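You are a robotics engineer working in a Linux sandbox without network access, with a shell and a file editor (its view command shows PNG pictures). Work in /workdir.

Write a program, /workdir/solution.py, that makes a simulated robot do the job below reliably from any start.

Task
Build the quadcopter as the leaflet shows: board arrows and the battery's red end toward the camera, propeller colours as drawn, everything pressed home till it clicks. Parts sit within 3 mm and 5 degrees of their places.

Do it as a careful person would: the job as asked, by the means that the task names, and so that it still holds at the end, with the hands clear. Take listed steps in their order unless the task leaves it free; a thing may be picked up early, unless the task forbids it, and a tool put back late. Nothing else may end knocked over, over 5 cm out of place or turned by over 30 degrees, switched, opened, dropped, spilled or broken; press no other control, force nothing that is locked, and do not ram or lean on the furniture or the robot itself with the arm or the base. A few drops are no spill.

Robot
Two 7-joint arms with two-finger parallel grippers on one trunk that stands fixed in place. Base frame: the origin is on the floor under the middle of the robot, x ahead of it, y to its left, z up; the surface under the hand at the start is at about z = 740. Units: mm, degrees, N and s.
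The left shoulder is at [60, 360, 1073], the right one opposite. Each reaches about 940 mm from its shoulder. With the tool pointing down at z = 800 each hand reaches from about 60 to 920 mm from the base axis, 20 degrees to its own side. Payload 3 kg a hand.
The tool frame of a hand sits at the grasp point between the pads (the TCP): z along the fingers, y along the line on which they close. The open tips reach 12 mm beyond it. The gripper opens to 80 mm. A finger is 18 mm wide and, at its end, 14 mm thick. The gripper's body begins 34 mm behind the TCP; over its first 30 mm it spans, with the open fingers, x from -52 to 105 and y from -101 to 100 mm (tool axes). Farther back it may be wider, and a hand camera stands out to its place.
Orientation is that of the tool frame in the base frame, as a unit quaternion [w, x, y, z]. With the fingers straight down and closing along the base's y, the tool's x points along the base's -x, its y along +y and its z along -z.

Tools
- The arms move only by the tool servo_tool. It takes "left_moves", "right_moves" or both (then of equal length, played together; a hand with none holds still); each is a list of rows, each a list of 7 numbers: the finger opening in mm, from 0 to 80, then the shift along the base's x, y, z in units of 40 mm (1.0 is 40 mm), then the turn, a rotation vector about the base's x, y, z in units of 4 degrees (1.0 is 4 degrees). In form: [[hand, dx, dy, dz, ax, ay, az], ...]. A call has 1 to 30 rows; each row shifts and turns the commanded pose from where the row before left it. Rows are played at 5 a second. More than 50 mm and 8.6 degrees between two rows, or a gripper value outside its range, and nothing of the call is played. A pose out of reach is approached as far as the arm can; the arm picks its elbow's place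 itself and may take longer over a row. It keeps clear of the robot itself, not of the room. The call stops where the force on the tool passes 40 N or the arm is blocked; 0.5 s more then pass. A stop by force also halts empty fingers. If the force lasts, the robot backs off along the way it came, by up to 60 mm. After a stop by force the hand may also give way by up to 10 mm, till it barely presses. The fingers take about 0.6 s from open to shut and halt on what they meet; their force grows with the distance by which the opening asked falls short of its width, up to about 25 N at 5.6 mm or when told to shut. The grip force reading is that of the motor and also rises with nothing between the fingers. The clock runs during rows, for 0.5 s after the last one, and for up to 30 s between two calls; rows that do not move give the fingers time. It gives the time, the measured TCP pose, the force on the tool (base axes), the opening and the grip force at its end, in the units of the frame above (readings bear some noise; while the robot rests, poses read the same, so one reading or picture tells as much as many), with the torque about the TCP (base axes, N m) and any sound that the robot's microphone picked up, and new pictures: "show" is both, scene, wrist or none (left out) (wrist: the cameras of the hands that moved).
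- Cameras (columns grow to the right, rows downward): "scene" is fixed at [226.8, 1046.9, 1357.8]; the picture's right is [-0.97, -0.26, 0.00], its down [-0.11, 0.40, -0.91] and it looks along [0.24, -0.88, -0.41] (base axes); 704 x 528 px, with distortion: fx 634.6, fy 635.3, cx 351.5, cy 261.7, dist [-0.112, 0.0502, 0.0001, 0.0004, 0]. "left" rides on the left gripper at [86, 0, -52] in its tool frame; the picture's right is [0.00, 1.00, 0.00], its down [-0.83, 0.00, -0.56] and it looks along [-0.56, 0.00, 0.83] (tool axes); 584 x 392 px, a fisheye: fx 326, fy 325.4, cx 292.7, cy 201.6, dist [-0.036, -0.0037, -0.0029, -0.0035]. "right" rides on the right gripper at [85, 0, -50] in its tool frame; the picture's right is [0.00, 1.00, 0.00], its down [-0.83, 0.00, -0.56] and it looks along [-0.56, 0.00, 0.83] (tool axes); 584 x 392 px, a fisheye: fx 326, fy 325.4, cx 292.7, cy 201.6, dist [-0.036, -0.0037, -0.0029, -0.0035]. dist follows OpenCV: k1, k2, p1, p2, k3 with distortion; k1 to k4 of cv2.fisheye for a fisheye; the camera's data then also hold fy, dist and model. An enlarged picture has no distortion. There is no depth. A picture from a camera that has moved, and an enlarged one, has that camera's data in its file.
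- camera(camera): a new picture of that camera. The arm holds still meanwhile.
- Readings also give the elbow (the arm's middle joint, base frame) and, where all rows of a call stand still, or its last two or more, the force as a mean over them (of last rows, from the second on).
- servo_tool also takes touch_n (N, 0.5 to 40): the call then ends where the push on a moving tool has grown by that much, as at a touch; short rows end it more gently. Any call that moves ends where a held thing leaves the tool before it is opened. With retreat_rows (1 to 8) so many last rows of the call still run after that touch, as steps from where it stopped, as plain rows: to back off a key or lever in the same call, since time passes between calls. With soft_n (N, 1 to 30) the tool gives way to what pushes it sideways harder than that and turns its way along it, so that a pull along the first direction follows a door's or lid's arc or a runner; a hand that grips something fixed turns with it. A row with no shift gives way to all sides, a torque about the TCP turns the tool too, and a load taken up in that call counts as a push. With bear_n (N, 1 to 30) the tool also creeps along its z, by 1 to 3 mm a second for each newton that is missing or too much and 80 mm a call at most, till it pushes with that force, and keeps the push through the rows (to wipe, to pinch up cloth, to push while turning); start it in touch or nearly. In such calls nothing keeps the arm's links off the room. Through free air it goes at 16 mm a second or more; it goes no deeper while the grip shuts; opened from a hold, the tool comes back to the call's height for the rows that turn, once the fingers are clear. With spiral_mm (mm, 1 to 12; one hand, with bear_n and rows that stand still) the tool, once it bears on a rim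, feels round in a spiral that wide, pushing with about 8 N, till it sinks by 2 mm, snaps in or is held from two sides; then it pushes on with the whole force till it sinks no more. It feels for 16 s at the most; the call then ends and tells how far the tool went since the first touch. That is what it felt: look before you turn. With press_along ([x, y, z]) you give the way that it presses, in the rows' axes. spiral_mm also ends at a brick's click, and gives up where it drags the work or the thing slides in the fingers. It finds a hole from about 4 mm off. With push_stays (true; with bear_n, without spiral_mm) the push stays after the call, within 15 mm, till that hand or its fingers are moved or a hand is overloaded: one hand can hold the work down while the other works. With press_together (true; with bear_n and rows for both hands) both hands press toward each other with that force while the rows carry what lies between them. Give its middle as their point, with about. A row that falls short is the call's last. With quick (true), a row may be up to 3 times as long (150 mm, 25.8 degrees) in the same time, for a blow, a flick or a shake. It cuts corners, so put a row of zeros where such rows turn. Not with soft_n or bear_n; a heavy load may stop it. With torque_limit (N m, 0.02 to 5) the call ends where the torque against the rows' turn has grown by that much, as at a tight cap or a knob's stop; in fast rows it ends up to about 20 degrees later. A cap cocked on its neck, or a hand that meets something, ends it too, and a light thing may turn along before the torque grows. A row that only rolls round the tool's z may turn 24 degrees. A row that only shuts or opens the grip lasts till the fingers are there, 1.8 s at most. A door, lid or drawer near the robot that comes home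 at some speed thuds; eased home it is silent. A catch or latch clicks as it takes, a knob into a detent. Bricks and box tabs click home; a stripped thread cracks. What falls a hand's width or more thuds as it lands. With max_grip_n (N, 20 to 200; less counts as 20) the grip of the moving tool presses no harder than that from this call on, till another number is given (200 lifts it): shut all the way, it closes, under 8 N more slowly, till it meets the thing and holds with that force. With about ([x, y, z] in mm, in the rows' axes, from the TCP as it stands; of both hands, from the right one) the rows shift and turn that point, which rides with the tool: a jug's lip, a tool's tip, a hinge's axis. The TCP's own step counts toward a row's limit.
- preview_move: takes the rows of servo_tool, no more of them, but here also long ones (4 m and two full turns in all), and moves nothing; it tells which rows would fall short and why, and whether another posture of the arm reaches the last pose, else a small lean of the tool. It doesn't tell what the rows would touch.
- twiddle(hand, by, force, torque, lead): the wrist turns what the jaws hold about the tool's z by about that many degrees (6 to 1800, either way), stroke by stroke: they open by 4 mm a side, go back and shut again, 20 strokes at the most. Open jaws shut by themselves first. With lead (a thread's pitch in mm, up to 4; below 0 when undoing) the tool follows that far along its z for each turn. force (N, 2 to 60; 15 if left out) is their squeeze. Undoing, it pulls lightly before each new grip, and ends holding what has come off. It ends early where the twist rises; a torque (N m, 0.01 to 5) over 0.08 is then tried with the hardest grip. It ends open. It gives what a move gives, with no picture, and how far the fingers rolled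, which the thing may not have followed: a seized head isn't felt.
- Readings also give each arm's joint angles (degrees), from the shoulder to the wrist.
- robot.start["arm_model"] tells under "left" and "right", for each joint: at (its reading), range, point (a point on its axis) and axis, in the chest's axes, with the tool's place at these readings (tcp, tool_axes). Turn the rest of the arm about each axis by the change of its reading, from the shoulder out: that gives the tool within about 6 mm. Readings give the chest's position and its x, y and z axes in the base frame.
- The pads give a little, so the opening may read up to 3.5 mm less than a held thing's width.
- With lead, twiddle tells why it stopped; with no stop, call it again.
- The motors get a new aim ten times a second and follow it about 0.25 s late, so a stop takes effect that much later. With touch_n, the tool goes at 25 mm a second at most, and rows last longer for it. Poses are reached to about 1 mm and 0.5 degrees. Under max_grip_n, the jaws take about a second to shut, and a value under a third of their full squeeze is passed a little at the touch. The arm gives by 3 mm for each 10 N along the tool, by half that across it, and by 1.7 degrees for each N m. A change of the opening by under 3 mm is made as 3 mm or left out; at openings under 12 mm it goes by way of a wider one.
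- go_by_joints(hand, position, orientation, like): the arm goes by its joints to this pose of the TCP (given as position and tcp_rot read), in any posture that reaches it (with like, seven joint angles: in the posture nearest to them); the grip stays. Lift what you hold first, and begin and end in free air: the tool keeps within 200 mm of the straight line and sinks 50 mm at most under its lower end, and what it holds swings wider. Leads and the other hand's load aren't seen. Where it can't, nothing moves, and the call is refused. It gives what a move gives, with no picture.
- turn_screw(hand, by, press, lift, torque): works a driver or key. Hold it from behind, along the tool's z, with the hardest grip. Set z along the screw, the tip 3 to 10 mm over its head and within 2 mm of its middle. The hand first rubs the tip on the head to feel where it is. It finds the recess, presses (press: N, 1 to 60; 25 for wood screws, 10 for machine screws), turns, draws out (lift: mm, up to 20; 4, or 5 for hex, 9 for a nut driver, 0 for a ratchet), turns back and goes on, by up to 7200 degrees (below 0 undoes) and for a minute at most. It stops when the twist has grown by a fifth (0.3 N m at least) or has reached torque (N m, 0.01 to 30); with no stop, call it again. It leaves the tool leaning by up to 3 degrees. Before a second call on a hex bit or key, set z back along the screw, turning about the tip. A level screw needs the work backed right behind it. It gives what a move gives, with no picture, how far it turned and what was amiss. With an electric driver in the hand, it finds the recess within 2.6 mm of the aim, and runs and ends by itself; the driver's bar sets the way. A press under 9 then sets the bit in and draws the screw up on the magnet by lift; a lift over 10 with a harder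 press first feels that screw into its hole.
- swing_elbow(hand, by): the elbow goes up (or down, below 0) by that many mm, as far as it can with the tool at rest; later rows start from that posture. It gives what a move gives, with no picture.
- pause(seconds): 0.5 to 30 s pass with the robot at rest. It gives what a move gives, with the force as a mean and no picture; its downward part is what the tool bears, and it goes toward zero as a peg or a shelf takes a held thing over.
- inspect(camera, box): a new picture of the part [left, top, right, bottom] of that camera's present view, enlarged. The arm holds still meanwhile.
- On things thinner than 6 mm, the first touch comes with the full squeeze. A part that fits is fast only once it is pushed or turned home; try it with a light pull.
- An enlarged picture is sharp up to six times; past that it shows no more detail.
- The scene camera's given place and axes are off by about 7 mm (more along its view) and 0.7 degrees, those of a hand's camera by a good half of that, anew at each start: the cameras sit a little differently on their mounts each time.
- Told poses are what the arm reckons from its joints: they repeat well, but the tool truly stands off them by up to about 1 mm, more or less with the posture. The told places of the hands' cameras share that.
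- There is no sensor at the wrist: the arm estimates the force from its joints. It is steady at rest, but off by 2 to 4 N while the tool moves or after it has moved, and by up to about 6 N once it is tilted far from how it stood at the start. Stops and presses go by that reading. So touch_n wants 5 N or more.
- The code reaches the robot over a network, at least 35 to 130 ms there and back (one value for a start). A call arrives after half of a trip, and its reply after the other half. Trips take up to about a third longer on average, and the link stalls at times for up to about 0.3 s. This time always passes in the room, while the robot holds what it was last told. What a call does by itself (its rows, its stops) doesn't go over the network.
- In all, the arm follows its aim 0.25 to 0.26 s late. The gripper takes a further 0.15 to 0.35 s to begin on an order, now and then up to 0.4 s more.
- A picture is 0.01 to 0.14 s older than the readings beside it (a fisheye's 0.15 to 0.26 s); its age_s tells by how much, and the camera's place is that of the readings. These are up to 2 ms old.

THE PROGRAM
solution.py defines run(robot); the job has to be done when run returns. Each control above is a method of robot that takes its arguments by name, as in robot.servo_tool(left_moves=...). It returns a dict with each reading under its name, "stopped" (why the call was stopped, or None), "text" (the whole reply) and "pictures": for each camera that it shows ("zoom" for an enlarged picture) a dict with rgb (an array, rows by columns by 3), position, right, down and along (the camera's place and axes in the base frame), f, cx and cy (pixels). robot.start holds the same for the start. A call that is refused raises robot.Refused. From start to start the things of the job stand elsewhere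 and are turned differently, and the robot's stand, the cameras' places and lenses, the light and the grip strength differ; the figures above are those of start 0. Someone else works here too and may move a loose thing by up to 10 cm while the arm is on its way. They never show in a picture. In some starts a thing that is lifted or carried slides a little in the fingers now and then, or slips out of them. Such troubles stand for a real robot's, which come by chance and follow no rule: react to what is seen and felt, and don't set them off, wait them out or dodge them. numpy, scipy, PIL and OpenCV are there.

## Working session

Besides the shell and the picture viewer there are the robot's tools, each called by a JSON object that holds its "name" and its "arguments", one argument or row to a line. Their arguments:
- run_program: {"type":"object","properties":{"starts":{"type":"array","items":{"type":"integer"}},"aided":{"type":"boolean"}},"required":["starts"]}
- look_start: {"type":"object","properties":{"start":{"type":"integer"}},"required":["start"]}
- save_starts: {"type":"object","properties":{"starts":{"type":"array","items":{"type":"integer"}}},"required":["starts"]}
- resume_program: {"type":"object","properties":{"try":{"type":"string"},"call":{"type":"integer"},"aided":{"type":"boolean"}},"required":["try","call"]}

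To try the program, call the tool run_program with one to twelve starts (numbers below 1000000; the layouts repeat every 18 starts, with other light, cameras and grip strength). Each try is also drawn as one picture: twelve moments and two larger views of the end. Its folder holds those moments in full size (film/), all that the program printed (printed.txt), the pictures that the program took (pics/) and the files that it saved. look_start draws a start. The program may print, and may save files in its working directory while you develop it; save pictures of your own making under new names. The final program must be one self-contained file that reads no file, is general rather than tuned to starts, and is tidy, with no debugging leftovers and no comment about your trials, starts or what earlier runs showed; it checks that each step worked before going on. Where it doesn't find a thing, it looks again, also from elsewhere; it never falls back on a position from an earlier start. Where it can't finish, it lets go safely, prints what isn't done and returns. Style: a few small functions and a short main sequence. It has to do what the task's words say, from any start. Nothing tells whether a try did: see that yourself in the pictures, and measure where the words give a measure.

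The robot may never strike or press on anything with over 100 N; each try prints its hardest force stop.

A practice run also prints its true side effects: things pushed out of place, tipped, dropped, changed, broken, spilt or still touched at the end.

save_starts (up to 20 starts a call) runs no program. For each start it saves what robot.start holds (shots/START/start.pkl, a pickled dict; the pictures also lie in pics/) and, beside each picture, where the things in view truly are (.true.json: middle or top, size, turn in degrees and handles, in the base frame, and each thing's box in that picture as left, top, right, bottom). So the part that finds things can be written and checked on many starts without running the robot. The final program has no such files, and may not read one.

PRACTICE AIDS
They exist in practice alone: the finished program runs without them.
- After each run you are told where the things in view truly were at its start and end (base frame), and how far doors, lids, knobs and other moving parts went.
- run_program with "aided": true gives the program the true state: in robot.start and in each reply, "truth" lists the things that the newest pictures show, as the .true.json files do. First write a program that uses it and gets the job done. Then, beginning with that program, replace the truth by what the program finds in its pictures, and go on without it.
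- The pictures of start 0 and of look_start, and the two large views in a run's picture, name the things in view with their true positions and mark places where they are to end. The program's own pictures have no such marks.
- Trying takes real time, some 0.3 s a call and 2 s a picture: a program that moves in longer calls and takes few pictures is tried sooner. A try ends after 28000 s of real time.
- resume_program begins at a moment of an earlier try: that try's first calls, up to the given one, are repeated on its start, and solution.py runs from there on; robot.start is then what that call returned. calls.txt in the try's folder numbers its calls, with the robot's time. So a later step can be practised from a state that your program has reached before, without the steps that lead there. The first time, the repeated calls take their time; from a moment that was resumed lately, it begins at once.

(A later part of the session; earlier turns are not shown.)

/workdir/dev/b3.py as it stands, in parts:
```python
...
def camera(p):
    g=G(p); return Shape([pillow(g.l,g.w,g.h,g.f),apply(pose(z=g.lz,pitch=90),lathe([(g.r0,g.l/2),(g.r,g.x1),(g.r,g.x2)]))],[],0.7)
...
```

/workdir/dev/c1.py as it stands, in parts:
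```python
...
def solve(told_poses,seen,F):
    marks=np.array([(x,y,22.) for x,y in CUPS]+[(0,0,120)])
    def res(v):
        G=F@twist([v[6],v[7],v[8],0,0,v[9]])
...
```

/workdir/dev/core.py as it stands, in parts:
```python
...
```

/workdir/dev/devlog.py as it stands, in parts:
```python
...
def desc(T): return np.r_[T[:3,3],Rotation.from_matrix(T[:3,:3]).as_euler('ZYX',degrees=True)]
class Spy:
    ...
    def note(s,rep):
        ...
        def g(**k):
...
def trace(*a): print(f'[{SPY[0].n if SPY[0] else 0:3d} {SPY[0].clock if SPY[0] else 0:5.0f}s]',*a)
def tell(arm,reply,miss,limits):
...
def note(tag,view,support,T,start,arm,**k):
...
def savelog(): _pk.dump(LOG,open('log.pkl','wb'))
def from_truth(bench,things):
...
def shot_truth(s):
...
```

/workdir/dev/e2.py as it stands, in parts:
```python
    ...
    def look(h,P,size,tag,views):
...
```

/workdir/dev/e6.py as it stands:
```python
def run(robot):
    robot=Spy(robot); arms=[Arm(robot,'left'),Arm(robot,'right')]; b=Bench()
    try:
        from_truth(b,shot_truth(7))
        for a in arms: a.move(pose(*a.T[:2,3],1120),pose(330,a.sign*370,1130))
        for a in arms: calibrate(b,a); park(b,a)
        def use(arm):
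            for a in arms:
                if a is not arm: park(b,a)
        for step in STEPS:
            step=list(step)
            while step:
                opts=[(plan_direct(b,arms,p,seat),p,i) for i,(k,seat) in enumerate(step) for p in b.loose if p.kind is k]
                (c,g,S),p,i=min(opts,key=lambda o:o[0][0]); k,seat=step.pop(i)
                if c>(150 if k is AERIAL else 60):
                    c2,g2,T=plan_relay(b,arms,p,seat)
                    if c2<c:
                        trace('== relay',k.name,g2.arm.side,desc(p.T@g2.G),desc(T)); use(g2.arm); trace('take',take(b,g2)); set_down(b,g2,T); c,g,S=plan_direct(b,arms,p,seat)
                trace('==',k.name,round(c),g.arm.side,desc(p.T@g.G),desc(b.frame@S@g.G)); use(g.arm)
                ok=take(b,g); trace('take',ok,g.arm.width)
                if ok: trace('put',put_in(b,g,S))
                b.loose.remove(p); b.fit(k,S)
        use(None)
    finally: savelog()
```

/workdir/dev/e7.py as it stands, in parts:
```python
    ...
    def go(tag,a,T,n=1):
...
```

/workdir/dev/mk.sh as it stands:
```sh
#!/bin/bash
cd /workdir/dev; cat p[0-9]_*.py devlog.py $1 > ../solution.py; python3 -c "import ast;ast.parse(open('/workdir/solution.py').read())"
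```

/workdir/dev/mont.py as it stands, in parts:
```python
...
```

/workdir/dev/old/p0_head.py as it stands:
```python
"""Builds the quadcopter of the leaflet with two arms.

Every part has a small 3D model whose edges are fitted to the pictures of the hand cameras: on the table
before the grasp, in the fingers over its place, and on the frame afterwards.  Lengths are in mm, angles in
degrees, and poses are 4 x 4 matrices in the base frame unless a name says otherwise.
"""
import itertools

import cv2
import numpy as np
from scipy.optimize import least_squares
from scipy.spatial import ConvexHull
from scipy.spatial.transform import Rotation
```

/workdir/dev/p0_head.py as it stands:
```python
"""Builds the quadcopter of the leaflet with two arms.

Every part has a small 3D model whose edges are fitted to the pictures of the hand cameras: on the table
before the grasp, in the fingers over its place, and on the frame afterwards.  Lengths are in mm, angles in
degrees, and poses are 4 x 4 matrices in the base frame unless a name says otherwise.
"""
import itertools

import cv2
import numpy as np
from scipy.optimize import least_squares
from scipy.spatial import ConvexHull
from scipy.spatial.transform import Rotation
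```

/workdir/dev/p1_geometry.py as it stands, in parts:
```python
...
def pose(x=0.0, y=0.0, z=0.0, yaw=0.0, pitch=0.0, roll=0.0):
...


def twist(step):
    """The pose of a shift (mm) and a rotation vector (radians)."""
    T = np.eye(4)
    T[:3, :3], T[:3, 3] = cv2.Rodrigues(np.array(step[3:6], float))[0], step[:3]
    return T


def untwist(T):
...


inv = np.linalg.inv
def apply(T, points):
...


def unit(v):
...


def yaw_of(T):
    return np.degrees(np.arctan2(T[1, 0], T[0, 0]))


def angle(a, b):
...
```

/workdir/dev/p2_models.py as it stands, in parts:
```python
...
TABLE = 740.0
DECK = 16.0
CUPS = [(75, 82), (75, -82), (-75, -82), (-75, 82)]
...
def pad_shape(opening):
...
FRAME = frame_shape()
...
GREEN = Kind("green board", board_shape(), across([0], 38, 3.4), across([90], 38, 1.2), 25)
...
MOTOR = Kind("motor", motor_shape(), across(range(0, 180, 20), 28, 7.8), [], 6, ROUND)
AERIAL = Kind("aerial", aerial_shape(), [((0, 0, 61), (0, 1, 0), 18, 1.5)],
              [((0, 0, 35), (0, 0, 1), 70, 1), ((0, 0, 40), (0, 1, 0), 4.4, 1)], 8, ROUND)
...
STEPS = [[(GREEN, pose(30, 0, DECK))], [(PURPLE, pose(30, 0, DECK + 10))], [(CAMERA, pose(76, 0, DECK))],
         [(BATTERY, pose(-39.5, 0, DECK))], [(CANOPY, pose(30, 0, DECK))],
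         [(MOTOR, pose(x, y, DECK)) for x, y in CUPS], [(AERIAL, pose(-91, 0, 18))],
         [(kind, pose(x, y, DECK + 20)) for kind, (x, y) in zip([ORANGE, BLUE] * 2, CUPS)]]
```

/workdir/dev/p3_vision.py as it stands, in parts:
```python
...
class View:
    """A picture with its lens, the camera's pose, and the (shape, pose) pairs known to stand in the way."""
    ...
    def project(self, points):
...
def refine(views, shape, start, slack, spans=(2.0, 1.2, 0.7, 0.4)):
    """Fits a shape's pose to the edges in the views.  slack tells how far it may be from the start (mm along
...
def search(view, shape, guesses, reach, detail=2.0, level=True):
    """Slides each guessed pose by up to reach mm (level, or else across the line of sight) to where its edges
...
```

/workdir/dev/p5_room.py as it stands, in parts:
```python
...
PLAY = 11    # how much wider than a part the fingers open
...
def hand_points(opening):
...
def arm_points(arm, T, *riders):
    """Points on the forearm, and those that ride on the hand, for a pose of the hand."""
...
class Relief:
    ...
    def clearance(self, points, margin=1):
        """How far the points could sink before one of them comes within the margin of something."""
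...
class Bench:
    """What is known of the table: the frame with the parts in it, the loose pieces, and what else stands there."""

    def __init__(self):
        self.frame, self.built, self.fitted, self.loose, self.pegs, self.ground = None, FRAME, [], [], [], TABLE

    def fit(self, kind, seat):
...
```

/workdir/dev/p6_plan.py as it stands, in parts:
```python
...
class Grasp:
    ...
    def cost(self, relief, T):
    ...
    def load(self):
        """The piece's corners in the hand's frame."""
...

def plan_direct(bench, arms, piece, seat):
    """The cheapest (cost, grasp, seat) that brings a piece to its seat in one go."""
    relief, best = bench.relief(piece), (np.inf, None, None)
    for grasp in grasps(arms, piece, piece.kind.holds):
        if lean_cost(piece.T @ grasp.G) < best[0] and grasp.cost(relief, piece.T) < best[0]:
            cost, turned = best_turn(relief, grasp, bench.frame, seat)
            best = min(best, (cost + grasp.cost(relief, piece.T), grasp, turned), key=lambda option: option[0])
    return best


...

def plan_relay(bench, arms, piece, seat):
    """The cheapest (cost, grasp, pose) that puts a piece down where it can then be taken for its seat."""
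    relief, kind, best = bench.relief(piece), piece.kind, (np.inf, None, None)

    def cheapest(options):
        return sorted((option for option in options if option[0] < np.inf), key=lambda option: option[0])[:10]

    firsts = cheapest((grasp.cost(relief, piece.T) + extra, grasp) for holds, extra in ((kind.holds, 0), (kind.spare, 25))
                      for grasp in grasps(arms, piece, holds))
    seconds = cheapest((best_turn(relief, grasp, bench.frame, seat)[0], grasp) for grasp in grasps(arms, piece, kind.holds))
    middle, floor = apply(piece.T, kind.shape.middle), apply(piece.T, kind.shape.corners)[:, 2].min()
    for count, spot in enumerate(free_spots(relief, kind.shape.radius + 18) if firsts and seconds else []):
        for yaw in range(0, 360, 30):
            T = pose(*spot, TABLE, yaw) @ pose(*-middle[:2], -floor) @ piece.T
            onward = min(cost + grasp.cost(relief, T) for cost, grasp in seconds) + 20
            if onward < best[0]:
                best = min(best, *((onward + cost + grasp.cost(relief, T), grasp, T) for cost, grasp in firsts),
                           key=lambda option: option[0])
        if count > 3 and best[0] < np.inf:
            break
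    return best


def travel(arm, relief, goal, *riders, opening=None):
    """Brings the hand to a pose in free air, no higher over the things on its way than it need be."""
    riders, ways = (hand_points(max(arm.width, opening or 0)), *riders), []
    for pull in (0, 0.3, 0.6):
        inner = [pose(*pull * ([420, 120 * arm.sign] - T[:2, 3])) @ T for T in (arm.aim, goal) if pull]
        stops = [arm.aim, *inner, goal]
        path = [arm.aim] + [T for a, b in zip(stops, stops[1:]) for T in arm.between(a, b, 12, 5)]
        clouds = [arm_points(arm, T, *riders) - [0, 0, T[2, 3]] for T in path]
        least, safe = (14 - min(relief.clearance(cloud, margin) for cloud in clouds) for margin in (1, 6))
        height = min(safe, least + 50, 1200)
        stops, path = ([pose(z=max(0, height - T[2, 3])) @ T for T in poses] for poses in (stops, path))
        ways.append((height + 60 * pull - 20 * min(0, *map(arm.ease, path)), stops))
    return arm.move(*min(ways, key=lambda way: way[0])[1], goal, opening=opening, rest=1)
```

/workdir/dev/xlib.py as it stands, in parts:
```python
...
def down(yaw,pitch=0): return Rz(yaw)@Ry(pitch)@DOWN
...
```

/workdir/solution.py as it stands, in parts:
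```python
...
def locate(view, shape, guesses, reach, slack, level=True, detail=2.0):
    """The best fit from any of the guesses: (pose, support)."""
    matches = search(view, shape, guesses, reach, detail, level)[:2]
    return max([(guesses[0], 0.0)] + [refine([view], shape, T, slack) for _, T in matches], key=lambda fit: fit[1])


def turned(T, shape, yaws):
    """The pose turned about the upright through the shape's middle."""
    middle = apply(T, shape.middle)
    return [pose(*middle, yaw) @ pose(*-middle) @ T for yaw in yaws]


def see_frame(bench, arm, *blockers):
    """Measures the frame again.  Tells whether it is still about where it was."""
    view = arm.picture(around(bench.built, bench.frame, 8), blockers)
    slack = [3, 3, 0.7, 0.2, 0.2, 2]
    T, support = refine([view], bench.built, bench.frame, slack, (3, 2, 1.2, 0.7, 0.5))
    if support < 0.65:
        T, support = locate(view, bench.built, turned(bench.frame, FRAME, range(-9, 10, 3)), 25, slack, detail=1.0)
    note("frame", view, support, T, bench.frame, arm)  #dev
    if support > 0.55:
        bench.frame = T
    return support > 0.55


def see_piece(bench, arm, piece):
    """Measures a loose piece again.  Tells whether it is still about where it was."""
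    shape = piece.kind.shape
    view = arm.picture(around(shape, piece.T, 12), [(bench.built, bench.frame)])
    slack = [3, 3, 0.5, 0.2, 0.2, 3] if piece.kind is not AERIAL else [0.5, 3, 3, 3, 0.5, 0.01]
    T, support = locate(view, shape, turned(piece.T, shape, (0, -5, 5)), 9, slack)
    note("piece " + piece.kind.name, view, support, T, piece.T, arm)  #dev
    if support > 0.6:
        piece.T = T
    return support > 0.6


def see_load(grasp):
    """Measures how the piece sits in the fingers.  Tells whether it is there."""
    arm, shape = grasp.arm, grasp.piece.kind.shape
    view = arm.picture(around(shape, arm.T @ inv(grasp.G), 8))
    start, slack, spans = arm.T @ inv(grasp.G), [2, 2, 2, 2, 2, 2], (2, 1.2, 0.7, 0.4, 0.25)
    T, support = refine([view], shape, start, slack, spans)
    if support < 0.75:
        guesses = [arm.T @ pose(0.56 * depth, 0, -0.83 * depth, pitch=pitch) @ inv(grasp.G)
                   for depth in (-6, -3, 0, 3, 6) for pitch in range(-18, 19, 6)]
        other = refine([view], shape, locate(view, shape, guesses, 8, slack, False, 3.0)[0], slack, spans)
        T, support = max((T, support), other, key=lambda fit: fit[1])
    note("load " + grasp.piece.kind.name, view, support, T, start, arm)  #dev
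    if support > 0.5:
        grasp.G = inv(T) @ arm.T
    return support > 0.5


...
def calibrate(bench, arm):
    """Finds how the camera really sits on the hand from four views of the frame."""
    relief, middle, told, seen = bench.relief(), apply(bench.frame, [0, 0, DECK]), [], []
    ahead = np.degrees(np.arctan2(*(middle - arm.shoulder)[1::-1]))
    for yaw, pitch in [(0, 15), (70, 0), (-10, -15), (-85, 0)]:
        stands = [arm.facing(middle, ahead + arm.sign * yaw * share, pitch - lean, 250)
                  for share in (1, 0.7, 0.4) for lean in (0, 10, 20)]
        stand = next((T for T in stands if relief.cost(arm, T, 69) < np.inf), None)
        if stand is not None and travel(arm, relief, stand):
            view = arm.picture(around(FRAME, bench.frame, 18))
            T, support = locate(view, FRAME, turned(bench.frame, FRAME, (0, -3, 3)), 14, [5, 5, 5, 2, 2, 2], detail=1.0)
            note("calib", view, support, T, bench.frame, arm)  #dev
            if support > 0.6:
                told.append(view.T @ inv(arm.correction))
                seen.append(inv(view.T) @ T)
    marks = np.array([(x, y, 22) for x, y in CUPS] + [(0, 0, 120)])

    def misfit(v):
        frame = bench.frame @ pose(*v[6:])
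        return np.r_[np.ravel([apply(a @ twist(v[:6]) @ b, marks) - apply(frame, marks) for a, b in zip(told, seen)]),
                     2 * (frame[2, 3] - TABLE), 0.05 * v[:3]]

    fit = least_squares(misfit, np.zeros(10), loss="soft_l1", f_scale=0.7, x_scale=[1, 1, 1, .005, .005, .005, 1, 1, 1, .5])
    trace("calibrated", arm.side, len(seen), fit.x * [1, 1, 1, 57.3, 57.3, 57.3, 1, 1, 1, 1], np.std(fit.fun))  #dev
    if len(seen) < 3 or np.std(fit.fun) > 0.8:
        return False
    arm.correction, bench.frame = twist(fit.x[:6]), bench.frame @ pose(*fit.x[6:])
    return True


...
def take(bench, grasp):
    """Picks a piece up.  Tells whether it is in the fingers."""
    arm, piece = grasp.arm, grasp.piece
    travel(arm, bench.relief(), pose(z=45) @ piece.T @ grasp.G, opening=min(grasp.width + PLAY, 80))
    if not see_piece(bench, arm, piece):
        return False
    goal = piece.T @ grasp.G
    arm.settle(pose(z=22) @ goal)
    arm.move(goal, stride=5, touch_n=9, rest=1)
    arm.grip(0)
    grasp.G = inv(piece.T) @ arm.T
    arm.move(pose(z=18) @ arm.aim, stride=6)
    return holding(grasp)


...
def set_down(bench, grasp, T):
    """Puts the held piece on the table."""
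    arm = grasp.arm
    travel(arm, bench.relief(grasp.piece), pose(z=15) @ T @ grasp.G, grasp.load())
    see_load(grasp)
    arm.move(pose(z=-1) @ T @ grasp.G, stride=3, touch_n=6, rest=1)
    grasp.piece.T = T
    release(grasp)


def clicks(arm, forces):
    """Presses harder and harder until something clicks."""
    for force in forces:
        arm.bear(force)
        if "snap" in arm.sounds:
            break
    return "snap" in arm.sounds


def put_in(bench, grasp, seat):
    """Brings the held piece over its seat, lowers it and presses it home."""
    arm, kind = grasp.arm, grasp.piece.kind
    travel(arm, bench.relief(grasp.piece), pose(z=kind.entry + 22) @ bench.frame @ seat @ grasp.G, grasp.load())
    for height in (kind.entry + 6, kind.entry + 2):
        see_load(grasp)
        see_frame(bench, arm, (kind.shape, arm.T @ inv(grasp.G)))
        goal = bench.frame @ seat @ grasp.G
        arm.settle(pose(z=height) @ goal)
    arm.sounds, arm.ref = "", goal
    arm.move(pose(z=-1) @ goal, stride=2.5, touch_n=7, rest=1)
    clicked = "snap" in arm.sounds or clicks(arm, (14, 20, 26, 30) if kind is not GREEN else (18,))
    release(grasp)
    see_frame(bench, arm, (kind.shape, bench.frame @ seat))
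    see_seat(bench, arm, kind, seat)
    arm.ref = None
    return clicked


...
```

```bash
cd /workdir/dev
cat > p4_arm.py <<'E'


# ---------------------------------------------------------------- the arms

TOOL = pose(pitch=180)    # A hand's pose is that of its TCP with z up the fingers and x away from the camera.


def camera_pose(picture):
    T = shift(picture["position"])
    T[:3, :3] = Rotation.from_matrix(np.c_[picture["right"], picture["down"], picture["along"]]).as_matrix()
    return T


class Linkage:
    """The geometry of an arm: what it can reach, and how its joints follow the hand."""

    def __init__(self, start, side):
        model, chest = start["arm_model"][side], np.array(start["chest position"])
        self.sign, self.zero, self.range = 1 if side == "left" else -1, np.array(model["at"]), np.array(model["range"])
        self.pivots, self.axes = model["point"] + chest, unit(np.array(model["axis"]))
        self.tcp = shift(model["tcp"] + chest)
        self.tcp[:3, :3] = np.transpose(model["tool_axes"])
        self.shoulder = self.pivots[0]
        self.upper, self.fore = np.linalg.norm(self.pivots[[3, 4]] - self.pivots[[0, 3]], axis=1)

    def posture(self, T):
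        """With the elbow up: the reach to spare, the wrist's bend and roll, and the places of wrist and elbow."""
        up = T[:3, 2]
        knuckle = T[:3, 3] + 207 * up
        forearm = unit((knuckle - self.shoulder) * [1, 1, 0])
        for _ in range(5):
            out = unit(forearm - up * (forearm @ up))
            wrist = knuckle - 88 * out
            span = np.linalg.norm(wrist - self.shoulder)
            ahead = (wrist - self.shoulder) / span
            over = unit([0, 0, 1] - ahead * ahead[2])
            dip = np.arccos(min((self.fore ** 2 + span ** 2 - self.upper ** 2) / (2 * self.fore * span), 1))
            forearm = ahead * np.cos(dip + 0.211) - over * np.sin(dip + 0.211)
        elbow = wrist - self.fore * (ahead * np.cos(dip) - over * np.sin(dip))
        bend = angle(forearm, -up) * np.sign(out[:2] @ ahead[:2])
        roll = self.sign * np.degrees(np.arctan2(np.cross(out, T[:3, 0]) @ up, out @ T[:3, 0]))
        return self.upper + self.fore - span, bend, (roll + 225) % 360 - 225, wrist, elbow

    def ease(self, T):
        """How far the pose is inside the arm's limits; below 0 it is out of bounds."""
        spare, bend, roll, _, _ = self.posture(T)
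        return min(spare - 2, 470 - spare, 3 * min(bend - 11, 150 - bend, 111 - roll, roll + 201))

    def coordinates(self, T):
        """x, y, z, yaw, pitch and roll, the yaw counted the way round that the wrist can go."""
        yaw, pitch, roll = Rotation.from_matrix(T[:3, :3]).as_euler("ZYX", degrees=True)
        _, _, turn, wrist, _ = self.posture(T)
        near = heading(wrist - self.shoulder) + self.sign * turn
        return np.array([*T[:3, 3], near + (yaw - near + 180) % 360 - 180, pitch, roll])

    def between(self, a, b, stride, turn=7.0):
        a, b = self.coordinates(a), self.coordinates(b)
        count = int(max(np.linalg.norm((b - a)[:3]) / stride, np.abs(b - a)[3:].sum() / turn)) + 1
        return [pose(*(a + (b - a) * k / count)) for k in range(1, count + 1)]

    def skeleton(self, joints):
        """The hand's pose, the elbow's place and the Jacobian (m, radians) at these joint angles."""
        T, pivots, axes = np.eye(4), [], []
        for pivot, axis, turn in zip(self.pivots, self.axes, np.radians(joints - self.zero)):
            pivots.append(apply(T, pivot))
            axes.append(T[:3, :3] @ axis)
            T = T @ shift(pivot) @ twist([0, 0, 0, *axis * turn]) @ shift(-pivot)
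        T = T @ self.tcp @ TOOL
        return T, pivots[3], np.c_[np.cross(axes, T[:3, 3] - pivots) / 1000, axes].T

    def follow(self, joints, goal, unwind=0.0):
        """The joint angles after a short step to a pose; with unwind, the upper arm also twists back by that share."""
        for wish in (unwind, 0):
            T, _, jacobian = self.skeleton(joints)
            free = np.radians([0, 0, -wish * (joints[2] + 8), 0, 0, 0, 0])
            error = np.r_[(goal - T)[:3, 3] / 1000, untwist(goal @ inv(T))[3:]] - jacobian @ free
            step = free + jacobian.T @ np.linalg.solve(jacobian @ jacobian.T + 1e-4 * np.eye(6), error)
            joints = np.clip(joints + np.degrees(step), *self.range.T)
        return joints


class Arm(Linkage):
    """One arm of the robot: where it is, where it was told to be, and its camera."""

    def __init__(self, robot, side):
        super().__init__(robot.start, side)
        self.robot, self.side, self.sounds = robot, side, ""
        self.read(robot.start)
        self.aim, self.opening, self.strained = self.T, 80.0, False
        self.lens = {key: value for key, value in robot.start["pictures"][side].items() if key != "rgb"}
        self.mount, self.correction = inv(self.T) @ camera_pose(self.lens), np.eye(4)

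    def read(self, reply):
        self.T = shift(reply[self.side + "_position"])
        self.T[:3, :3] = Rotation.from_quat(np.roll(reply[self.side + "_tcp_rot"], -1)).as_matrix() @ TOOL[:3, :3]
        self.width, self.joints = reply[self.side + "_grip_width"], np.array(reply[self.side + "_joint angles"])
        self.force = np.array(reply[self.side + "_wrist_force"])  #dev
        self.sounds += str(reply.get("heard") or "")

    def play(self, path, opening=None, **limits):
        """Goes through the poses, one row each.  Tells whether nothing stopped it."""
        self.opening = self.opening if opening is None else min(float(opening), 80.0)
        for first in range(0, len(path), 30):
            poses = [self.aim] + path[first:first + 30]
            rows = [[self.opening, *((b - a)[:3, 3] / 40).tolist(), *(np.degrees(untwist(b @ inv(a))[3:]) / 4).tolist()]
                    for a, b in zip(poses, poses[1:])]
            reply = self.robot.servo_tool(**{self.side + "_moves": rows}, **limits)
            self.read(reply)
            miss, moved = untwist(inv(poses[-1]) @ self.T), np.any(np.abs(rows)[:, 1:] > 1e-6)
            tell(self, reply, miss, limits)  #dev
            if reply["stopped"] or "bear_n" in limits:
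                self.aim, self.strained = self.T, "bear_n" in limits
                return False
            trust = 0 if limits or not moved else 1 if self.strained else 0.35
            self.aim, self.strained = poses[-1] @ twist(trust * miss), self.strained and not moved
        return True

    def move(self, *goals, stride=40.0, **options):
        """Goes through the poses in straight lines, and comes to rest."""
        path = [self.aim]
        for goal in goals:
            path += self.between(path[-1], goal, stride)
        return self.play(path[1:] + path[-1:], **options)

    def settle(self, goal):
        """Goes to a pose nearby, and once more while it stands off sideways."""
        for _ in range(3):
            if not self.move(goal, stride=15, **({"touch_n": 9} if goal[2, 3] < self.T[2, 3] - 3 else {})):
                return False
            if np.linalg.norm((self.T - goal)[:2, 3]) < 0.5:
                break
        return True

    def grip(self, opening):
        self.move(opening=opening)

    def bear(self, force, **options):
        """Presses straight down."""
        self.play([self.aim] * 7, bear_n=force, press_along=[0, 0, -1], **options)

    def unwind(self):
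        """Brings the elbow back over the arm; it strays as the hand goes about."""
        joints, goal = self.joints, self.T
        for _ in range(60):
            joints = self.follow(joints, goal, 0.3)
        turn = np.roll(Rotation.from_matrix((goal @ TOOL)[:3, :3]).as_quat(), 1)
        try:
            self.read(self.robot.go_by_joints(hand=self.side, position=goal[:3, 3].tolist(), orientation=turn.tolist(),
                                              like=joints.tolist()))
        except self.robot.Refused as refusal:
            trace("unwind refused", refusal)  #dev
            self.read(self.robot.swing_elbow(hand=self.side, by=300))
        trace("unwind", self.side, joints, self.joints, desc(inv(goal) @ self.T))  #dev
        self.aim = self.T

    def view(self, blockers=()):
        """The camera's view as it stands, without a picture."""
        return View(np.zeros((392, 584, 3), np.uint8), self.lens, self.T @ self.mount @ self.correction, blockers)

    def picture(self, points=None, blockers=()):
        """A new picture; with points, enlarged to show just them."""
        if points is None:
            picture = self.robot.camera(camera=self.side)["pictures"][self.side]
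        else:
            pixels = np.clip(self.view().project(points), 0, [584, 392])
            middle = np.clip((pixels.min(0) + pixels.max(0)) / 2, 35, [549, 357])
            half = np.maximum(np.ptp(pixels, axis=0) / 2, 35)
            box = np.r_[np.maximum(middle - half, 0), np.minimum(middle + half, [584, 392])]
            picture = self.robot.inspect(camera=self.side, box=[int(v) for v in box])["pictures"]["zoom"]
        told = camera_pose(picture)
        self.T = told @ inv(self.mount)
        return View(picture["rgb"], picture, told @ self.correction, [(pad_shape(self.width), self.T), *blockers])

    def facing(self, point, yaw, pitch, distance):
        """The pose from which the camera looks straight at a point."""
        T = pose(yaw=yaw, pitch=pitch)
        return shift(point - apply(T @ self.mount, [0, 0, distance])) @ T
E
python3 - <<'E'
s=open('p1_geometry.py').read()
s=s.replace('''def twist(step):''','''def shift(vector):
    T = np.eye(4)
    T[:3, 3] = vector
    return T


def twist(step):''')
s=s.replace('''def yaw_of(T):
    return np.degrees(np.arctan2(T[1, 0], T[0, 0]))''','''def heading(vector):
    return np.degrees(np.arctan2(vector[1], vector[0]))''')
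open('p1_geometry.py','w').write(s)
E
grep -n "yaw_of" p*.py
```

```text
(no output)
```

```bash
cd /workdir/dev
python3 - <<'E'
s=open('p6_plan.py').read()
s=s[:s.index('def travel(')]
s+='''def way_over(arm, relief, stops, riders, gap):
    """Poses in short steps through the stops, raised where need be to stay the gap over everything."""
    path = stops[:1] + [T for a, b in zip(stops, stops[1:]) for T in arm.between(a, b, 11, 2.8)]
    clouds = [arm_points(arm, T, *riders) for T in path]
    room = np.array([max(relief.clearance(cloud, 6), relief.clearance(cloud) - 50) for cloud in clouds])
    room = np.minimum(room, [cloud[:, 2].min() - TABLE - 24 for cloud in clouds])
    level, index = np.array([T[2, 3] for T in path]), np.arange(len(path))
    apart = np.maximum(np.abs(index - index[:, None]) - 2, 0)
    heights = np.max(np.minimum(level + np.maximum(gap - room, 0), 1200) - 9 * apart, 1)
    return [shift([0, 0, max(0, high - low)]) @ T for T, high, low in zip(path, heights, level)]


def safe_steps(arm, path):
    """How many of the poses the arm can follow before its elbow strays outward or a joint nears its stop."""
    joints = arm.joints
    for count, T in enumerate(path):
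        joints = arm.follow(joints, T)
        elbow, upright = arm.skeleton(joints)[1], arm.posture(T)[4]
        if (arm.sign * elbow[1] > max(400, arm.sign * upright[1] + 20) or np.linalg.norm(elbow - upright) > 160
                or np.min((joints[:, None] - arm.range) * [1, -1]) < 1.5):
            return count
    return len(path)


def travel(arm, relief, goal, load=None, opening=None):
    """Brings the hand to a pose in free air, low with a load.  Tells whether nothing stopped it."""
    riders = [hand_points(max(arm.width, opening or 0))] + ([] if load is None else [load])
    gap, pace, ways = (25, 3, []) if load is None else (12, 2, [])
    for pull in (0, 0.3, 0.6):
        inner = [pose(*pull * ([440, 60 * arm.sign] - T[:2, 3])) @ T for T in (arm.aim, goal) if pull]
        path = way_over(arm, relief, [arm.aim, *inner, goal], riders, gap)
        ways.append((max(T[2, 3] for T in path) + 80 * pull - 20 * min(0, *map(arm.ease, path)), path))
    path = min(ways, key=lambda way: way[0])[1]
    path = arm.between(arm.aim, path[0], 11 * pace) + path[pace::pace] + path[-1:] + arm.between(path[-1], goal, 11 * pace)
    for _ in range(3):
        count = safe_steps(arm, path)
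        if count == len(path):
            break
        count = max(count - 3, 0)
        if not arm.play(path[:count], opening):
            return False
        here, path = arm.aim, path[count:]
        arm.move(pose(z=35) @ here)
        arm.unwind()
        path = arm.between(arm.aim, here, 11 * pace) + path
    return arm.play(path + [goal], opening)
'''
open('p6_plan.py','w').write(s)
E
cat > p7_skills.py <<'E'


# ---------------------------------------------------------------- looking closely

class Astray(Exception):
    """A thing is not where it was thought to be, or a step did not work; near tells where to look."""

    def __init__(self, message, near):
        super().__init__(message)
        self.near = np.array(near[:2])


def around(shape, T, margin):
    return np.vstack([apply(T, shape.corners) + step for step in margin * np.r_[np.eye(3), -np.eye(3)]])


def locate(view, shape, guesses, reach, slack, level=True, detail=2.0):
    """The best fit from any of the guesses: (pose, support)."""
    matches = search(view, shape, guesses, reach, detail, level)[:2]
    return max([(guesses[0], 0.0)] + [refine([view], shape, T, slack) for _, T in matches], key=lambda fit: fit[1])


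def turned(T, shape, yaws):
    """The pose turned about the upright through the shape's middle."""
    middle = apply(T, shape.middle)
    return [pose(*middle, yaw) @ shift(-middle) @ T for yaw in yaws]


def see_frame(bench, arm, *blockers):
    """Measures the frame again."""
    view = arm.picture(around(bench.built, bench.frame, 8), blockers)
    slack = [3, 3, 0.7, 0.2, 0.2, 2]
    T, support = refine([view], bench.built, bench.frame, slack, (3, 2, 1.2, 0.7, 0.5))
    if support < 0.68:
        T, support = max((T, support), locate(view, bench.built, turned(bench.frame, FRAME, range(-9, 10, 3)), 25, slack,
                                              detail=1.0), key=lambda fit: fit[1])
    note("frame", view, support, T, bench.frame, arm)  #dev
    if support < 0.58:
        raise Astray("the frame has moved", bench.frame[:3, 3])
    bench.frame = T


def see_piece(bench, arm, piece):
    """Measures a loose piece again."""
    shape = piece.kind.shape
    view = arm.picture(around(shape, piece.T, 12), [(bench.built, bench.frame)])
    slack = [3, 3, 0.5, 0.2, 0.2, 3] if piece.kind is not AERIAL else [0.5, 3, 3, 3, 0.5, 0.01]
    T, support = locate(view, shape, turned(piece.T, shape, (0,) if piece.kind is MOTOR else range(-15, 16, 5)), 9, slack)
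    note("piece " + piece.kind.name, view, support, T, piece.T, arm)  #dev
    if support < 0.6:
        raise Astray("the " + piece.kind.name + " has moved", piece.T[:3, 3])
    piece.T = T


def check_hold(grasp):
    if abs(grasp.arm.width - grasp.width + 1) > 3.5:
        raise Astray("the " + grasp.piece.kind.name + " is not in the fingers", grasp.arm.T[:3, 3])


def see_load(grasp):
    """Measures how the piece sits in the fingers."""
    arm, shape = grasp.arm, grasp.piece.kind.shape
    check_hold(grasp)
    view = arm.picture(around(shape, arm.T @ inv(grasp.G), 8))
    start, slack, spans = arm.T @ inv(grasp.G), [2, 2, 2, 2, 2, 2], (2, 1.2, 0.7, 0.4, 0.25)
    T, support = refine([view], shape, start, slack, spans)
    if support < 0.72:
        guesses = [arm.T @ pose(0.56 * depth, 0, -0.83 * depth, pitch=pitch) @ inv(grasp.G)
                   for depth in (-6, -3, 0, 3, 6) for pitch in range(-18, 19, 6)]
        other = refine([view], shape, locate(view, shape, guesses, 8, slack, False, 3.0)[0], slack, spans)
        T, support = max((T, support), other, key=lambda fit: fit[1])
    note("load " + grasp.piece.kind.name, view, support, T, start, arm)  #dev
    if support < 0.5:
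        raise Astray("the " + grasp.piece.kind.name + " sits askew in the fingers", arm.T[:3, 3])
    grasp.G = inv(T) @ arm.T


def sits(bench, arm, kind, seat):
    """Looks whether a part is in its seat."""
    place = bench.frame @ seat
    view = arm.picture(around(kind.shape, place, 12), [(bench.built, bench.frame)])
    T, support = refine([view], kind.shape, place, [1, 1, 2, 2, 2, 3], (3, 2, 1.2, 0.7, 0.4))
    note("seat " + kind.name, view, support, T, place, arm)  #dev
    return support > 0.55 and np.linalg.norm((T - place)[:3, 3]) < 2.5 and angle(T[:3, 2], place[:3, 2]) < 4


# ---------------------------------------------------------------- handling

def calibrate(bench, arm):
    """Finds how the camera really sits on the hand from four views of the frame."""
    relief, middle, told, seen = bench.relief(), apply(bench.frame, [0, 0, DECK]), [], []
    for yaw, pitch in [(0, 15), (70, 0), (-10, -15), (-85, 0)]:
        stands = [arm.facing(middle, heading(middle - arm.shoulder) + arm.sign * yaw * share, pitch + lean, 250)
                  for share in (1, 0.7, 0.4) for lean in (0, 10, -10, -20)]
        stand = next((T for T in stands if relief.cost(arm, T, 69) < np.inf), None)
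        if stand is not None and travel(arm, relief, stand):
            view = arm.picture(around(FRAME, bench.frame, 18))
            T, support = locate(view, FRAME, turned(bench.frame, FRAME, (0, -3, 3)), 14, [5, 5, 5, 2, 2, 2], detail=1.0)
            note("calib", view, support, T, bench.frame, arm)  #dev
            if support > 0.6:
                told.append(view.T @ inv(arm.correction))
                seen.append(inv(view.T) @ T)
    marks = np.array([(x, y, 22) for x, y in CUPS] + [(0, 0, 120)])

    def misfit(v):
        frame = bench.frame @ pose(*v[6:])
        return np.r_[np.ravel([apply(a @ twist(v[:6]) @ b, marks) - apply(frame, marks) for a, b in zip(told, seen)]),
                     2 * (frame[2, 3] - TABLE), 0.05 * v[:3]]

    fit = least_squares(misfit, np.zeros(10), loss="soft_l1", f_scale=0.7, x_scale=[1, 1, 1, .005, .005, .005, 1, 1, 1, .5])
    trace("calibrated", arm.side, len(seen), fit.x * [1, 1, 1, 57.3, 57.3, 57.3, 1, 1, 1, 1], np.std(fit.fun))  #dev
    if len(seen) < 3 or np.std(fit.fun) > 0.8:
        raise Astray("the frame did not hold still", middle)
    arm.correction, bench.frame = twist(fit.x[:6]), bench.frame @ pose(*fit.x[6:])


def park(bench, arm):
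    goal = pose(330, 350 * arm.sign, 1130)
    if np.linalg.norm((arm.T - goal)[:3, 3]) > 20:
        travel(arm, bench.relief(), goal)


def take(bench, grasp):
    """Picks a piece up."""
    arm, piece = grasp.arm, grasp.piece
    travel(arm, bench.relief(), pose(z=45) @ piece.T @ grasp.G, opening=grasp.width + PLAY)
    see_piece(bench, arm, piece)
    goal = piece.T @ grasp.G
    if not (arm.settle(pose(z=28) @ goal) and arm.move(goal, stride=5, touch_n=9)):
        raise Astray("something is in the way of the fingers", goal[:3, 3])
    arm.grip(0)
    grasp.G = inv(piece.T) @ arm.T
    bench.held = grasp
    arm.move(pose(z=18) @ arm.aim, stride=6)
    check_hold(grasp)


def carry(bench, grasp, goal):
    travel(grasp.arm, bench.relief(grasp.piece), goal, grasp.load())
    check_hold(grasp)


def release(bench, grasp):
    grasp.arm.grip(grasp.width + 8)
    bench.held = None
    grasp.arm.move(pose(z=48) @ grasp.arm.aim, stride=16)


def set_down(bench, grasp, T):
    """Puts the held piece on the table."""
    carry(bench, grasp, pose(z=15) @ T @ grasp.G)
    see_load(grasp)
    grasp.arm.move(pose(z=-1) @ T @ grasp.G, stride=3, touch_n=6)
    grasp.piece.T = T
    release(bench, grasp)


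def clicks(arm, forces):
    """Presses harder and harder until something clicks."""
    for force in forces:
        if "snap" not in arm.sounds:
            arm.bear(force)
    return "snap" in arm.sounds


def put_in(bench, grasp, seat):
    """Brings the held piece over its seat, lowers it and presses it home."""
    arm, kind = grasp.arm, grasp.piece.kind
    carry(bench, grasp, pose(z=kind.entry + 20) @ bench.frame @ seat @ grasp.G)
    for height in (kind.entry + 6, kind.entry + 2):
        see_load(grasp)
        see_frame(bench, arm, (kind.shape, arm.T @ inv(grasp.G)))
        goal = bench.frame @ seat @ grasp.G
        arm.settle(pose(z=height) @ goal)
    arm.sounds = ""
    arm.ref = goal  #dev
    arm.move(pose(z=-1) @ goal, stride=2.5, touch_n=7)
    check_hold(grasp)
    clicked = clicks(arm, (16, 23, 30) if kind is not GREEN else (16,))
    release(bench, grasp)
    arm.ref = None  #dev
    see_frame(bench, arm, (kind.shape, bench.frame @ seat))
    good = sits(bench, arm, kind, seat)
    trace("result", kind.name, "clicked", clicked, "sits", good)  #dev
    bench.loose.remove(grasp.piece)
    bench.fit(kind, seat)


def use(bench, arm):
    """Gets the other arm out of the way."""
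    for other in bench.arms:
        if other is not arm:
            park(bench, other)


def advance(bench, seats):
    """Puts the easiest piece into one of these seats, or where it can be taken for that.  Gives the seats left."""
    plans = [(plan_direct(bench, piece, seat), piece, index) for index, (kind, seat) in enumerate(seats)
             for piece in bench.loose if piece.kind is kind]
    (cost, grasp, seat), piece, index = min(plans, key=lambda plan: plan[0][0])
    relay = plan_relay(bench, piece, seats[index][1]) if cost > (150 if piece.kind is AERIAL else 60) else [np.inf]
    if relay[0] < cost:
        trace("== relay", piece.kind.name, round(relay[0]), relay[1].arm.side, desc(piece.T @ relay[1].G), desc(relay[2]))  #dev
        use(bench, relay[1].arm)
        take(bench, relay[1])
        set_down(bench, *relay[1:])
        return seats
    if grasp is None:
        raise Astray("the " + piece.kind.name + " is out of reach", piece.T[:3, 3])
    trace("==", piece.kind.name, round(cost), grasp.arm.side, desc(piece.T @ grasp.G), desc(bench.frame @ seat @ grasp.G))  #dev
    use(bench, grasp.arm)
    take(bench, grasp)
    put_in(bench, grasp, seat)
    return seats[:index] + seats[index + 1:]
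E
sed -i 's/def plan_direct(bench, arms, piece/def plan_direct(bench, piece/; s/def plan_relay(bench, arms, piece/def plan_relay(bench, piece/; s/in grasps(arms, piece/in grasps(bench.arms, piece/g' p6_plan.py
python3 - <<'E'
s=open('p5_room.py').read()
s=s.replace('''    def __init__(self):
        self.frame, self.built, self.fitted, self.loose, self.pegs, self.ground = None, FRAME, [], [], [], TABLE
''','''    def __init__(self, arms):
        self.arms, self.frame, self.built, self.fitted = arms, None, FRAME, []
        self.loose, self.held, self.pegs, self.ground = [], None, [], TABLE
''')
open('p5_room.py','w').write(s)
E
sed -i 's/t\[.yaw.\]-90,85.3/t["yaw"]-97,85.3/' devlog.py
cat > fake.py <<'E'
from core import *
import time
class Sim(Fake):
    class Refused(Exception): pass
    def __init__(s,n):
        super().__init__(n); s.K={k:Linkage(s.start,k) for k in ('left','right')}; s.q={k:np.array(s.start[k+'_joint angles']) for k in s.K}
        s.cmd={k:s.K[k].skeleton(s.q[k])[0] for k in s.K}; s.w={k:80. for k in s.K}; s.t=0; s.out={k:0 for k in s.K}; s.err=0; s.unw=0; s.dev=0; s.calls=0; s.bench=None; s.minc=99
    def reply(s):
        r=dict(stopped=None,text='',clock=s.t,heard='snap'); s.calls+=1
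        for k in s.K:
            T=s.K[k].skeleton(s.q[k])[0]; r[k+'_position']=T[:3,3]; r[k+'_tcp_rot']=np.roll(Rotation.from_matrix((T@TOOL)[:3,:3]).as_quat(),1); r[k+'_grip_width']=s.w[k]; r[k+'_joint angles']=s.q[k]; r[k+'_wrist_force']=[0,0,0]
        return r
    def servo_tool(s,**k):
        side='left' if 'left_moves' in k else 'right'; K=s.K[side]
        for row in k[side+'_moves']:
            assert np.linalg.norm(row[1:4])*40<=50 and np.linalg.norm(row[4:])*4<=8.6,row
            s.w[side]=row[0] if row[0]>0 else s.hold
            for i in range(2):
                C=twist([0,0,0,*np.radians(np.array(row[4:])*2)])@s.cmd[side]; C[:3,3]=s.cmd[side][:3,3]+np.array(row[1:4])*20; s.cmd[side]=C; s.q[side]=K.follow(s.q[side],C)
            T,e,_=K.skeleton(s.q[side]); s.out[side]=max(s.out[side],K.sign*e[1]); er=np.linalg.norm((T-C)[:3,3]); s.err=max(s.err,er); s.t+=0.2
        s.t+=0.7; return s.reply()
    def go_by_joints(s,hand,position,orientation,like):
        K=s.K[hand]; T=K.skeleton(s.q[hand])[0]; s.unw+=1
        s.dev=max(s.dev,max(np.linalg.norm((K.skeleton(s.q[hand]+(like-s.q[hand])*a)[0]-T)[:3,3]) for a in (.25,.5,.75))); s.q[hand]=np.array(like); s.cmd[hand]=K.skeleton(s.q[hand])[0]; s.t+=2; return s.reply()
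import core
V='-v' in sys.argv
for n in ('see_frame','see_piece','see_load','sits'): setattr(core,n,lambda *a:True)
core.tell=lambda *a:None
if not V: core.trace=lambda *a:None
take0=core.take
def take(b,g): r.hold=g.width-1; take0(b,g)
core.take=take
for n in [int(a) for a in sys.argv[1:] if a!='-v']:
    r=Sim(n); b=Bench([Arm(r,'left'),Arm(r,'right')]); from_truth(b,shot_truth(n)); t0=time.time(); msg=''
    for a in b.arms: park(b,a)
    for step in STEPS:
        try:
            for i in range(12):
                if step: step=advance(b,step)
        except Astray as e: msg+=str(e)+'; '
        except ValueError as e: msg+='unseen '+step[0][0].name+'; '
    print(n,f'cpu {time.time()-t0:.0f} sim {r.t:.0f} calls {r.calls} out',{k:round(v) for k,v in r.out.items()},'err',round(r.err,1),'unwinds',r.unw,'dev',round(r.dev),msg,flush=True)
E
(python3 fake.py 0 1 2 3 4 5 6 7 8 > /tmp/a.txt 2>&1 &  python3 fake.py 9 10 11 12 13 14 15 16 17 > /tmp/b.txt 2>&1; wait); cat /tmp/a.txt /tmp/b.txt
```

```text
0 cpu 15 sim 499 calls 262 out {'left': 459, 'right': 479} err 0.0 unwinds 35 dev 21 
1 cpu 13 sim 403 calls 210 out {'left': 444, 'right': 438} err 0.0 unwinds 24 dev 3 the aerial is out of reach; 
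2 cpu 10 sim 344 calls 170 out {'left': 389, 'right': 399} err 0.1 unwinds 2 dev 12 
3 cpu 11 sim 364 calls 176 out {'left': 413, 'right': 447} err 0.0 unwinds 4 dev 31 
4 cpu 14 sim 444 calls 229 out {'left': 441, 'right': 481} err 0.0 unwinds 22 dev 28 
5 cpu 12 sim 443 calls 233 out {'left': 380, 'right': 460} err 0.0 unwinds 27 dev 31 
6 cpu 11 sim 422 calls 217 out {'left': 454, 'right': 451} err 0.0 unwinds 20 dev 11 
7 cpu 12 sim 402 calls 208 out {'left': 437, 'right': 442} err 0.0 unwinds 19 dev 35 
8 cpu 14 sim 418 calls 213 out {'left': 440, 'right': 461} err 0.0 unwinds 21 dev 30 the purple board is out of reach; 
9 cpu 13 sim 377 calls 181 out {'left': 441, 'right': 441} err 0.0 unwinds 7 dev 38 
10 cpu 14 sim 374 calls 188 out {'left': 495, 'right': 372} err 0.0 unwinds 7 dev 17 
11 cpu 13 sim 464 calls 239 out {'left': 404, 'right': 458} err 0.0 unwinds 27 dev 40 
12 cpu 11 sim 410 calls 213 out {'left': 389, 'right': 436} err 0.0 unwinds 17 dev 18 
13 cpu 13 sim 525 calls 276 out {'left': 443, 'right': 506} err 0.0 unwinds 39 dev 53 
14 cpu 13 sim 490 calls 244 out {'left': 463, 'right': 458} err 0.0 unwinds 27 dev 7 
15 cpu 15 sim 492 calls 249 out {'left': 428, 'right': 440} err 0.0 unwinds 26 dev 54 
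16 cpu 13 sim 422 calls 218 out {'left': 434, 'right': 467} err 0.0 unwinds 21 dev 1 
17 cpu 14 sim 398 calls 198 out {'left': 455, 'right': 415} err 0.0 unwinds 10 dev 26 
```

```bash
cd /workdir/dev
python3 - <<'E'
s=open('p4_arm.py').read()
a=s.index("    def follow("); b=s.index("class Arm(")
s=s[:a]+'''    def follow(self, joints, goal, swing=0.0):
        """The joint angles after a short step to a pose, and after a swing of the elbow by a few degrees."""
        for wish in (swing, 0):
            T, _, jacobian = self.skeleton(joints)
            free = np.radians([0, 0, wish, 0, 0, 0, 0])
            error = np.r_[(goal - T)[:3, 3] / 1000, untwist(goal @ inv(T))[3:]] - jacobian @ free
            step = free + jacobian.T @ np.linalg.solve(jacobian @ jacobian.T + 1e-4 * np.eye(6), error)
            joints = np.clip(joints + np.degrees(step), *self.range.T)
        return joints

    def safe_steps(self, joints, path, room):
        """How many of the poses it can follow before the elbow strays, or passes the room that it has to its
        side, or a joint nears its stop."""
        for count, T in enumerate(path):
            joints = self.follow(joints, T)
            elbow = self.skeleton(joints)[1]
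            if (self.sign * elbow[1] > room or np.linalg.norm(elbow - self.posture(T)[4]) > 170
                    or np.min((joints[:, None] - self.range) * [1, -1]) < 1.5):
                return count
        return len(path)

    def swings(self, joints, T):
        """Series of postures that swing the elbow farther and farther while the hand stays at its pose."""
        for swing in (-8, 8):
            series = [joints]
            for _ in range(9):
                series = series + [reduce(lambda q, _: self.follow(q, T, swing), range(3), series[-1])]
                yield series[1:]


'''+s[b:]
a=s.index("    def unwind("); b=s.index("    def view(")
s=s[:a]+'''    def swing(self, series):
        """Swings the elbow through a series of postures."""
        position, turn = self.T[:3, 3].tolist(), np.roll(Rotation.from_matrix((self.T @ TOOL)[:3, :3]).as_quat(), 1).tolist()
        try:
            for joints in series[::-3][::-1]:
                self.read(self.robot.go_by_joints(hand=self.side, position=position, orientation=turn, like=joints.tolist()))
                trace("swing", self.side, joints, self.joints, self.T[:3, 3] - position)  #dev
        except self.robot.Refused as refusal:
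            trace("swing refused", refusal)  #dev
            self.read(self.robot.swing_elbow(hand=self.side, by=300))
        self.aim = self.T

'''+s[b:]
s=s.replace("self.aim, self.opening, self.strained = self.T, 80.0, False","self.aim, self.opening, self.strained, self.room = self.T, 80.0, False, 410.0")
open('p4_arm.py','w').write(s)
s=open('p0_head.py').read().replace("import itertools\n","import itertools\nfrom functools import reduce\n"); open('p0_head.py','w').write(s)
s=open('p6_plan.py').read()
a=s.index("def safe_steps("); b=s.index("def travel(")
s=s[:a]+'''def walk(arm, path, opening):
    """Follows a path in free air, and swings the elbow back first where it would stray too far."""
    for _ in range(4):
        count = arm.safe_steps(arm.joints, path, arm.room)
        if count == len(path):
            break
        if not arm.play(path[:max(count - 4, 0)], opening):
            return False
        path = path[max(count - 4, 0):]
        series = max(arm.swings(arm.joints, arm.aim), key=lambda series: (
            arm.safe_steps(series[-1], [arm.aim] + path, arm.room - 10), -abs(series[-1][2])))
        trace("walk", arm.side, count, len(path), len(series), desc(arm.aim), arm.joints, series[-1])  #dev
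        arm.swing(series)
    return arm.play(path, opening)


'''+s[b:]
a=s.index("    for _ in range(3):\n        count = safe_steps")
s=s[:a]+"    return walk(arm, path + [goal], opening)\n"
open('p6_plan.py','w').write(s)
E
sed -i "s/    for a in b.arms: park(b,a)/    b.arms[0].room=560; b.arms[1].room=415\n    for a in b.arms: park(b,a)/" fake.py
(python3 fake.py 0 1 2 3 4 5 6 7 8 > /tmp/a.txt 2>&1 &  python3 fake.py 9 10 11 12 13 14 15 16 17 > /tmp/b.txt 2>&1; wait); cat /tmp/a.txt /tmp/b.txt; python3 fake.py -v 7 | grep walk | sed 's/\.[0-9]*//g; s/  */ /g'
```

```text
0 cpu 12 sim 391 calls 192 out {'left': 503, 'right': 390} err 0.0 unwinds 11 dev 7 
1 cpu 10 sim 319 calls 157 out {'left': 481, 'right': 411} err 0.0 unwinds 3 dev 6 the aerial is out of reach; 
2 cpu 9 sim 349 calls 172 out {'left': 407, 'right': 399} err 0.1 unwinds 6 dev 4 
3 cpu 10 sim 363 calls 174 out {'left': 413, 'right': 408} err 0.0 unwinds 7 dev 4 
4 cpu 13 sim 374 calls 182 out {'left': 402, 'right': 408} err 0.0 unwinds 7 dev 10 
5 cpu 11 sim 363 calls 180 out {'left': 405, 'right': 412} err 0.0 unwinds 11 dev 10 
6 cpu 11 sim 384 calls 186 out {'left': 530, 'right': 399} err 0.1 unwinds 20 dev 3 
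7 cpu 11 sim 339 calls 167 out {'left': 514, 'right': 404} err 0.0 unwinds 4 dev 7 
8 cpu 12 sim 352 calls 170 out {'left': 422, 'right': 410} err 0.0 unwinds 6 dev 5 the purple board is out of reach; 
9 cpu 11 sim 365 calls 174 out {'left': 408, 'right': 408} err 0.0 unwinds 6 dev 7 
10 cpu 11 sim 352 calls 173 out {'left': 478, 'right': 372} err 0.0 unwinds 2 dev 5 
11 cpu 11 sim 377 calls 182 out {'left': 491, 'right': 407} err 0.0 unwinds 7 dev 9 
12 cpu 10 sim 355 calls 177 out {'left': 401, 'right': 406} err 0.0 unwinds 4 dev 10 
13 cpu 12 sim 392 calls 188 out {'left': 424, 'right': 391} err 0.0 unwinds 8 dev 13 
14 cpu 11 sim 403 calls 187 out {'left': 507, 'right': 407} err 0.0 unwinds 7 dev 6 
15 cpu 15 sim 412 calls 198 out {'left': 457, 'right': 401} err 0.0 unwinds 8 dev 9 
16 cpu 11 sim 346 calls 168 out {'left': 448, 'right': 402} err 0.0 unwinds 2 dev 1 
17 cpu 12 sim 367 calls 177 out {'left': 496, 'right': 415} err 0.0 unwinds 4 dev 7 
[ 0 0s] walk right 14 12 5 [ 495 -164 987 43 -0 -0 ] [-37 -11 60 138 13 48 -29] [ 19 -5 4 138 0 47 -19]
[ 0 0s] walk left 26 7 5 [704 112 840 -62 -30 0 ] [ -5 40 27 109 20 14 -69] [ 17 37 3 105 53 22 -89]
```

```bash
cd /workdir/dev
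sed -i 's/series\[::-3\]\[::-1\]/series[::-2][::-1]/' p4_arm.py
cat > e8.py <<'E'


def run(robot):
    robot=Spy(robot); arms=[Arm(robot,'left'),Arm(robot,'right')]; b=Bench(arms); arms[0].room=560; seen={}
    def shoot(a,tag):
        v=a.picture(); note(tag,v,0,np.eye(4),np.eye(4),a,truth=robot.truth); return robot.truth
    try:
        for a in arms: a.move(pose(*a.T[:2,3],1120),pose(330,a.sign*350,1130))
        for a in arms:
            for x,y in [(430,300),(640,300),(640,60),(430,60)]:
                a.move(pose(x,a.sign*y-(30 if a.sign<0 else 0),1080,0,22))
                for t in shoot(a,'survey'): seen[(t['name'],tuple(t['centre']))]=t
            a.move(pose(330,a.sign*350,1130))
        from_truth(b,seen.values()); trace('pieces',len(b.loose))
        for a in arms: use(b,a); calibrate(b,a)
        fails=0
        for step in STEPS:
            while step:
                try: step=advance(b,step)
                except Astray as e:
                    fails+=1; trace('ASTRAY',e,e.near)
                    if fails>6: return
                    a=min(arms,key=lambda a:a.T[2,3]); a.ref=None
                    if b.held and a.width>3: return
                    b.held=None; a.move(pose(z=60)@a.aim); travel(a,b.relief(),a.facing(np.r_[e.near,740],0,22,330),opening=80)
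                    n=Bench(arms); T=shoot(a,'again'); from_truth(n,T)
                    for t in T:
                        if t['tilt']>3 and 'aerial' not in t['name']: trace('TILTED',t)
                    if n.frame is not None and np.linalg.norm((n.frame-b.frame)[:3,3])>4: trace('frame moved',desc(n.frame)); b.frame=n.frame
                    for p in n.loose:
                        d=lambda T:np.linalg.norm((T-p.T)[:2,3])
                        if any(k is p.kind and d(b.frame@S)<5 for k,S in b.fitted): continue
                        same=[q for q in b.loose if q.kind is p.kind]
                        if same and min(d(q.T) for q in same)>8:
                            gone=[q for q in same if not any(r.kind is q.kind and np.linalg.norm((r.T-q.T)[:2,3])<8 for r in n.loose)]
                            q=min(gone,key=lambda q:d(q.T)); trace('moved',p.kind.name,desc(q.T),desc(p.T)); q.T=p.T
        use(b,None)
    finally: savelog()
E
./mk.sh e8.py
```

```text
(no output)
```

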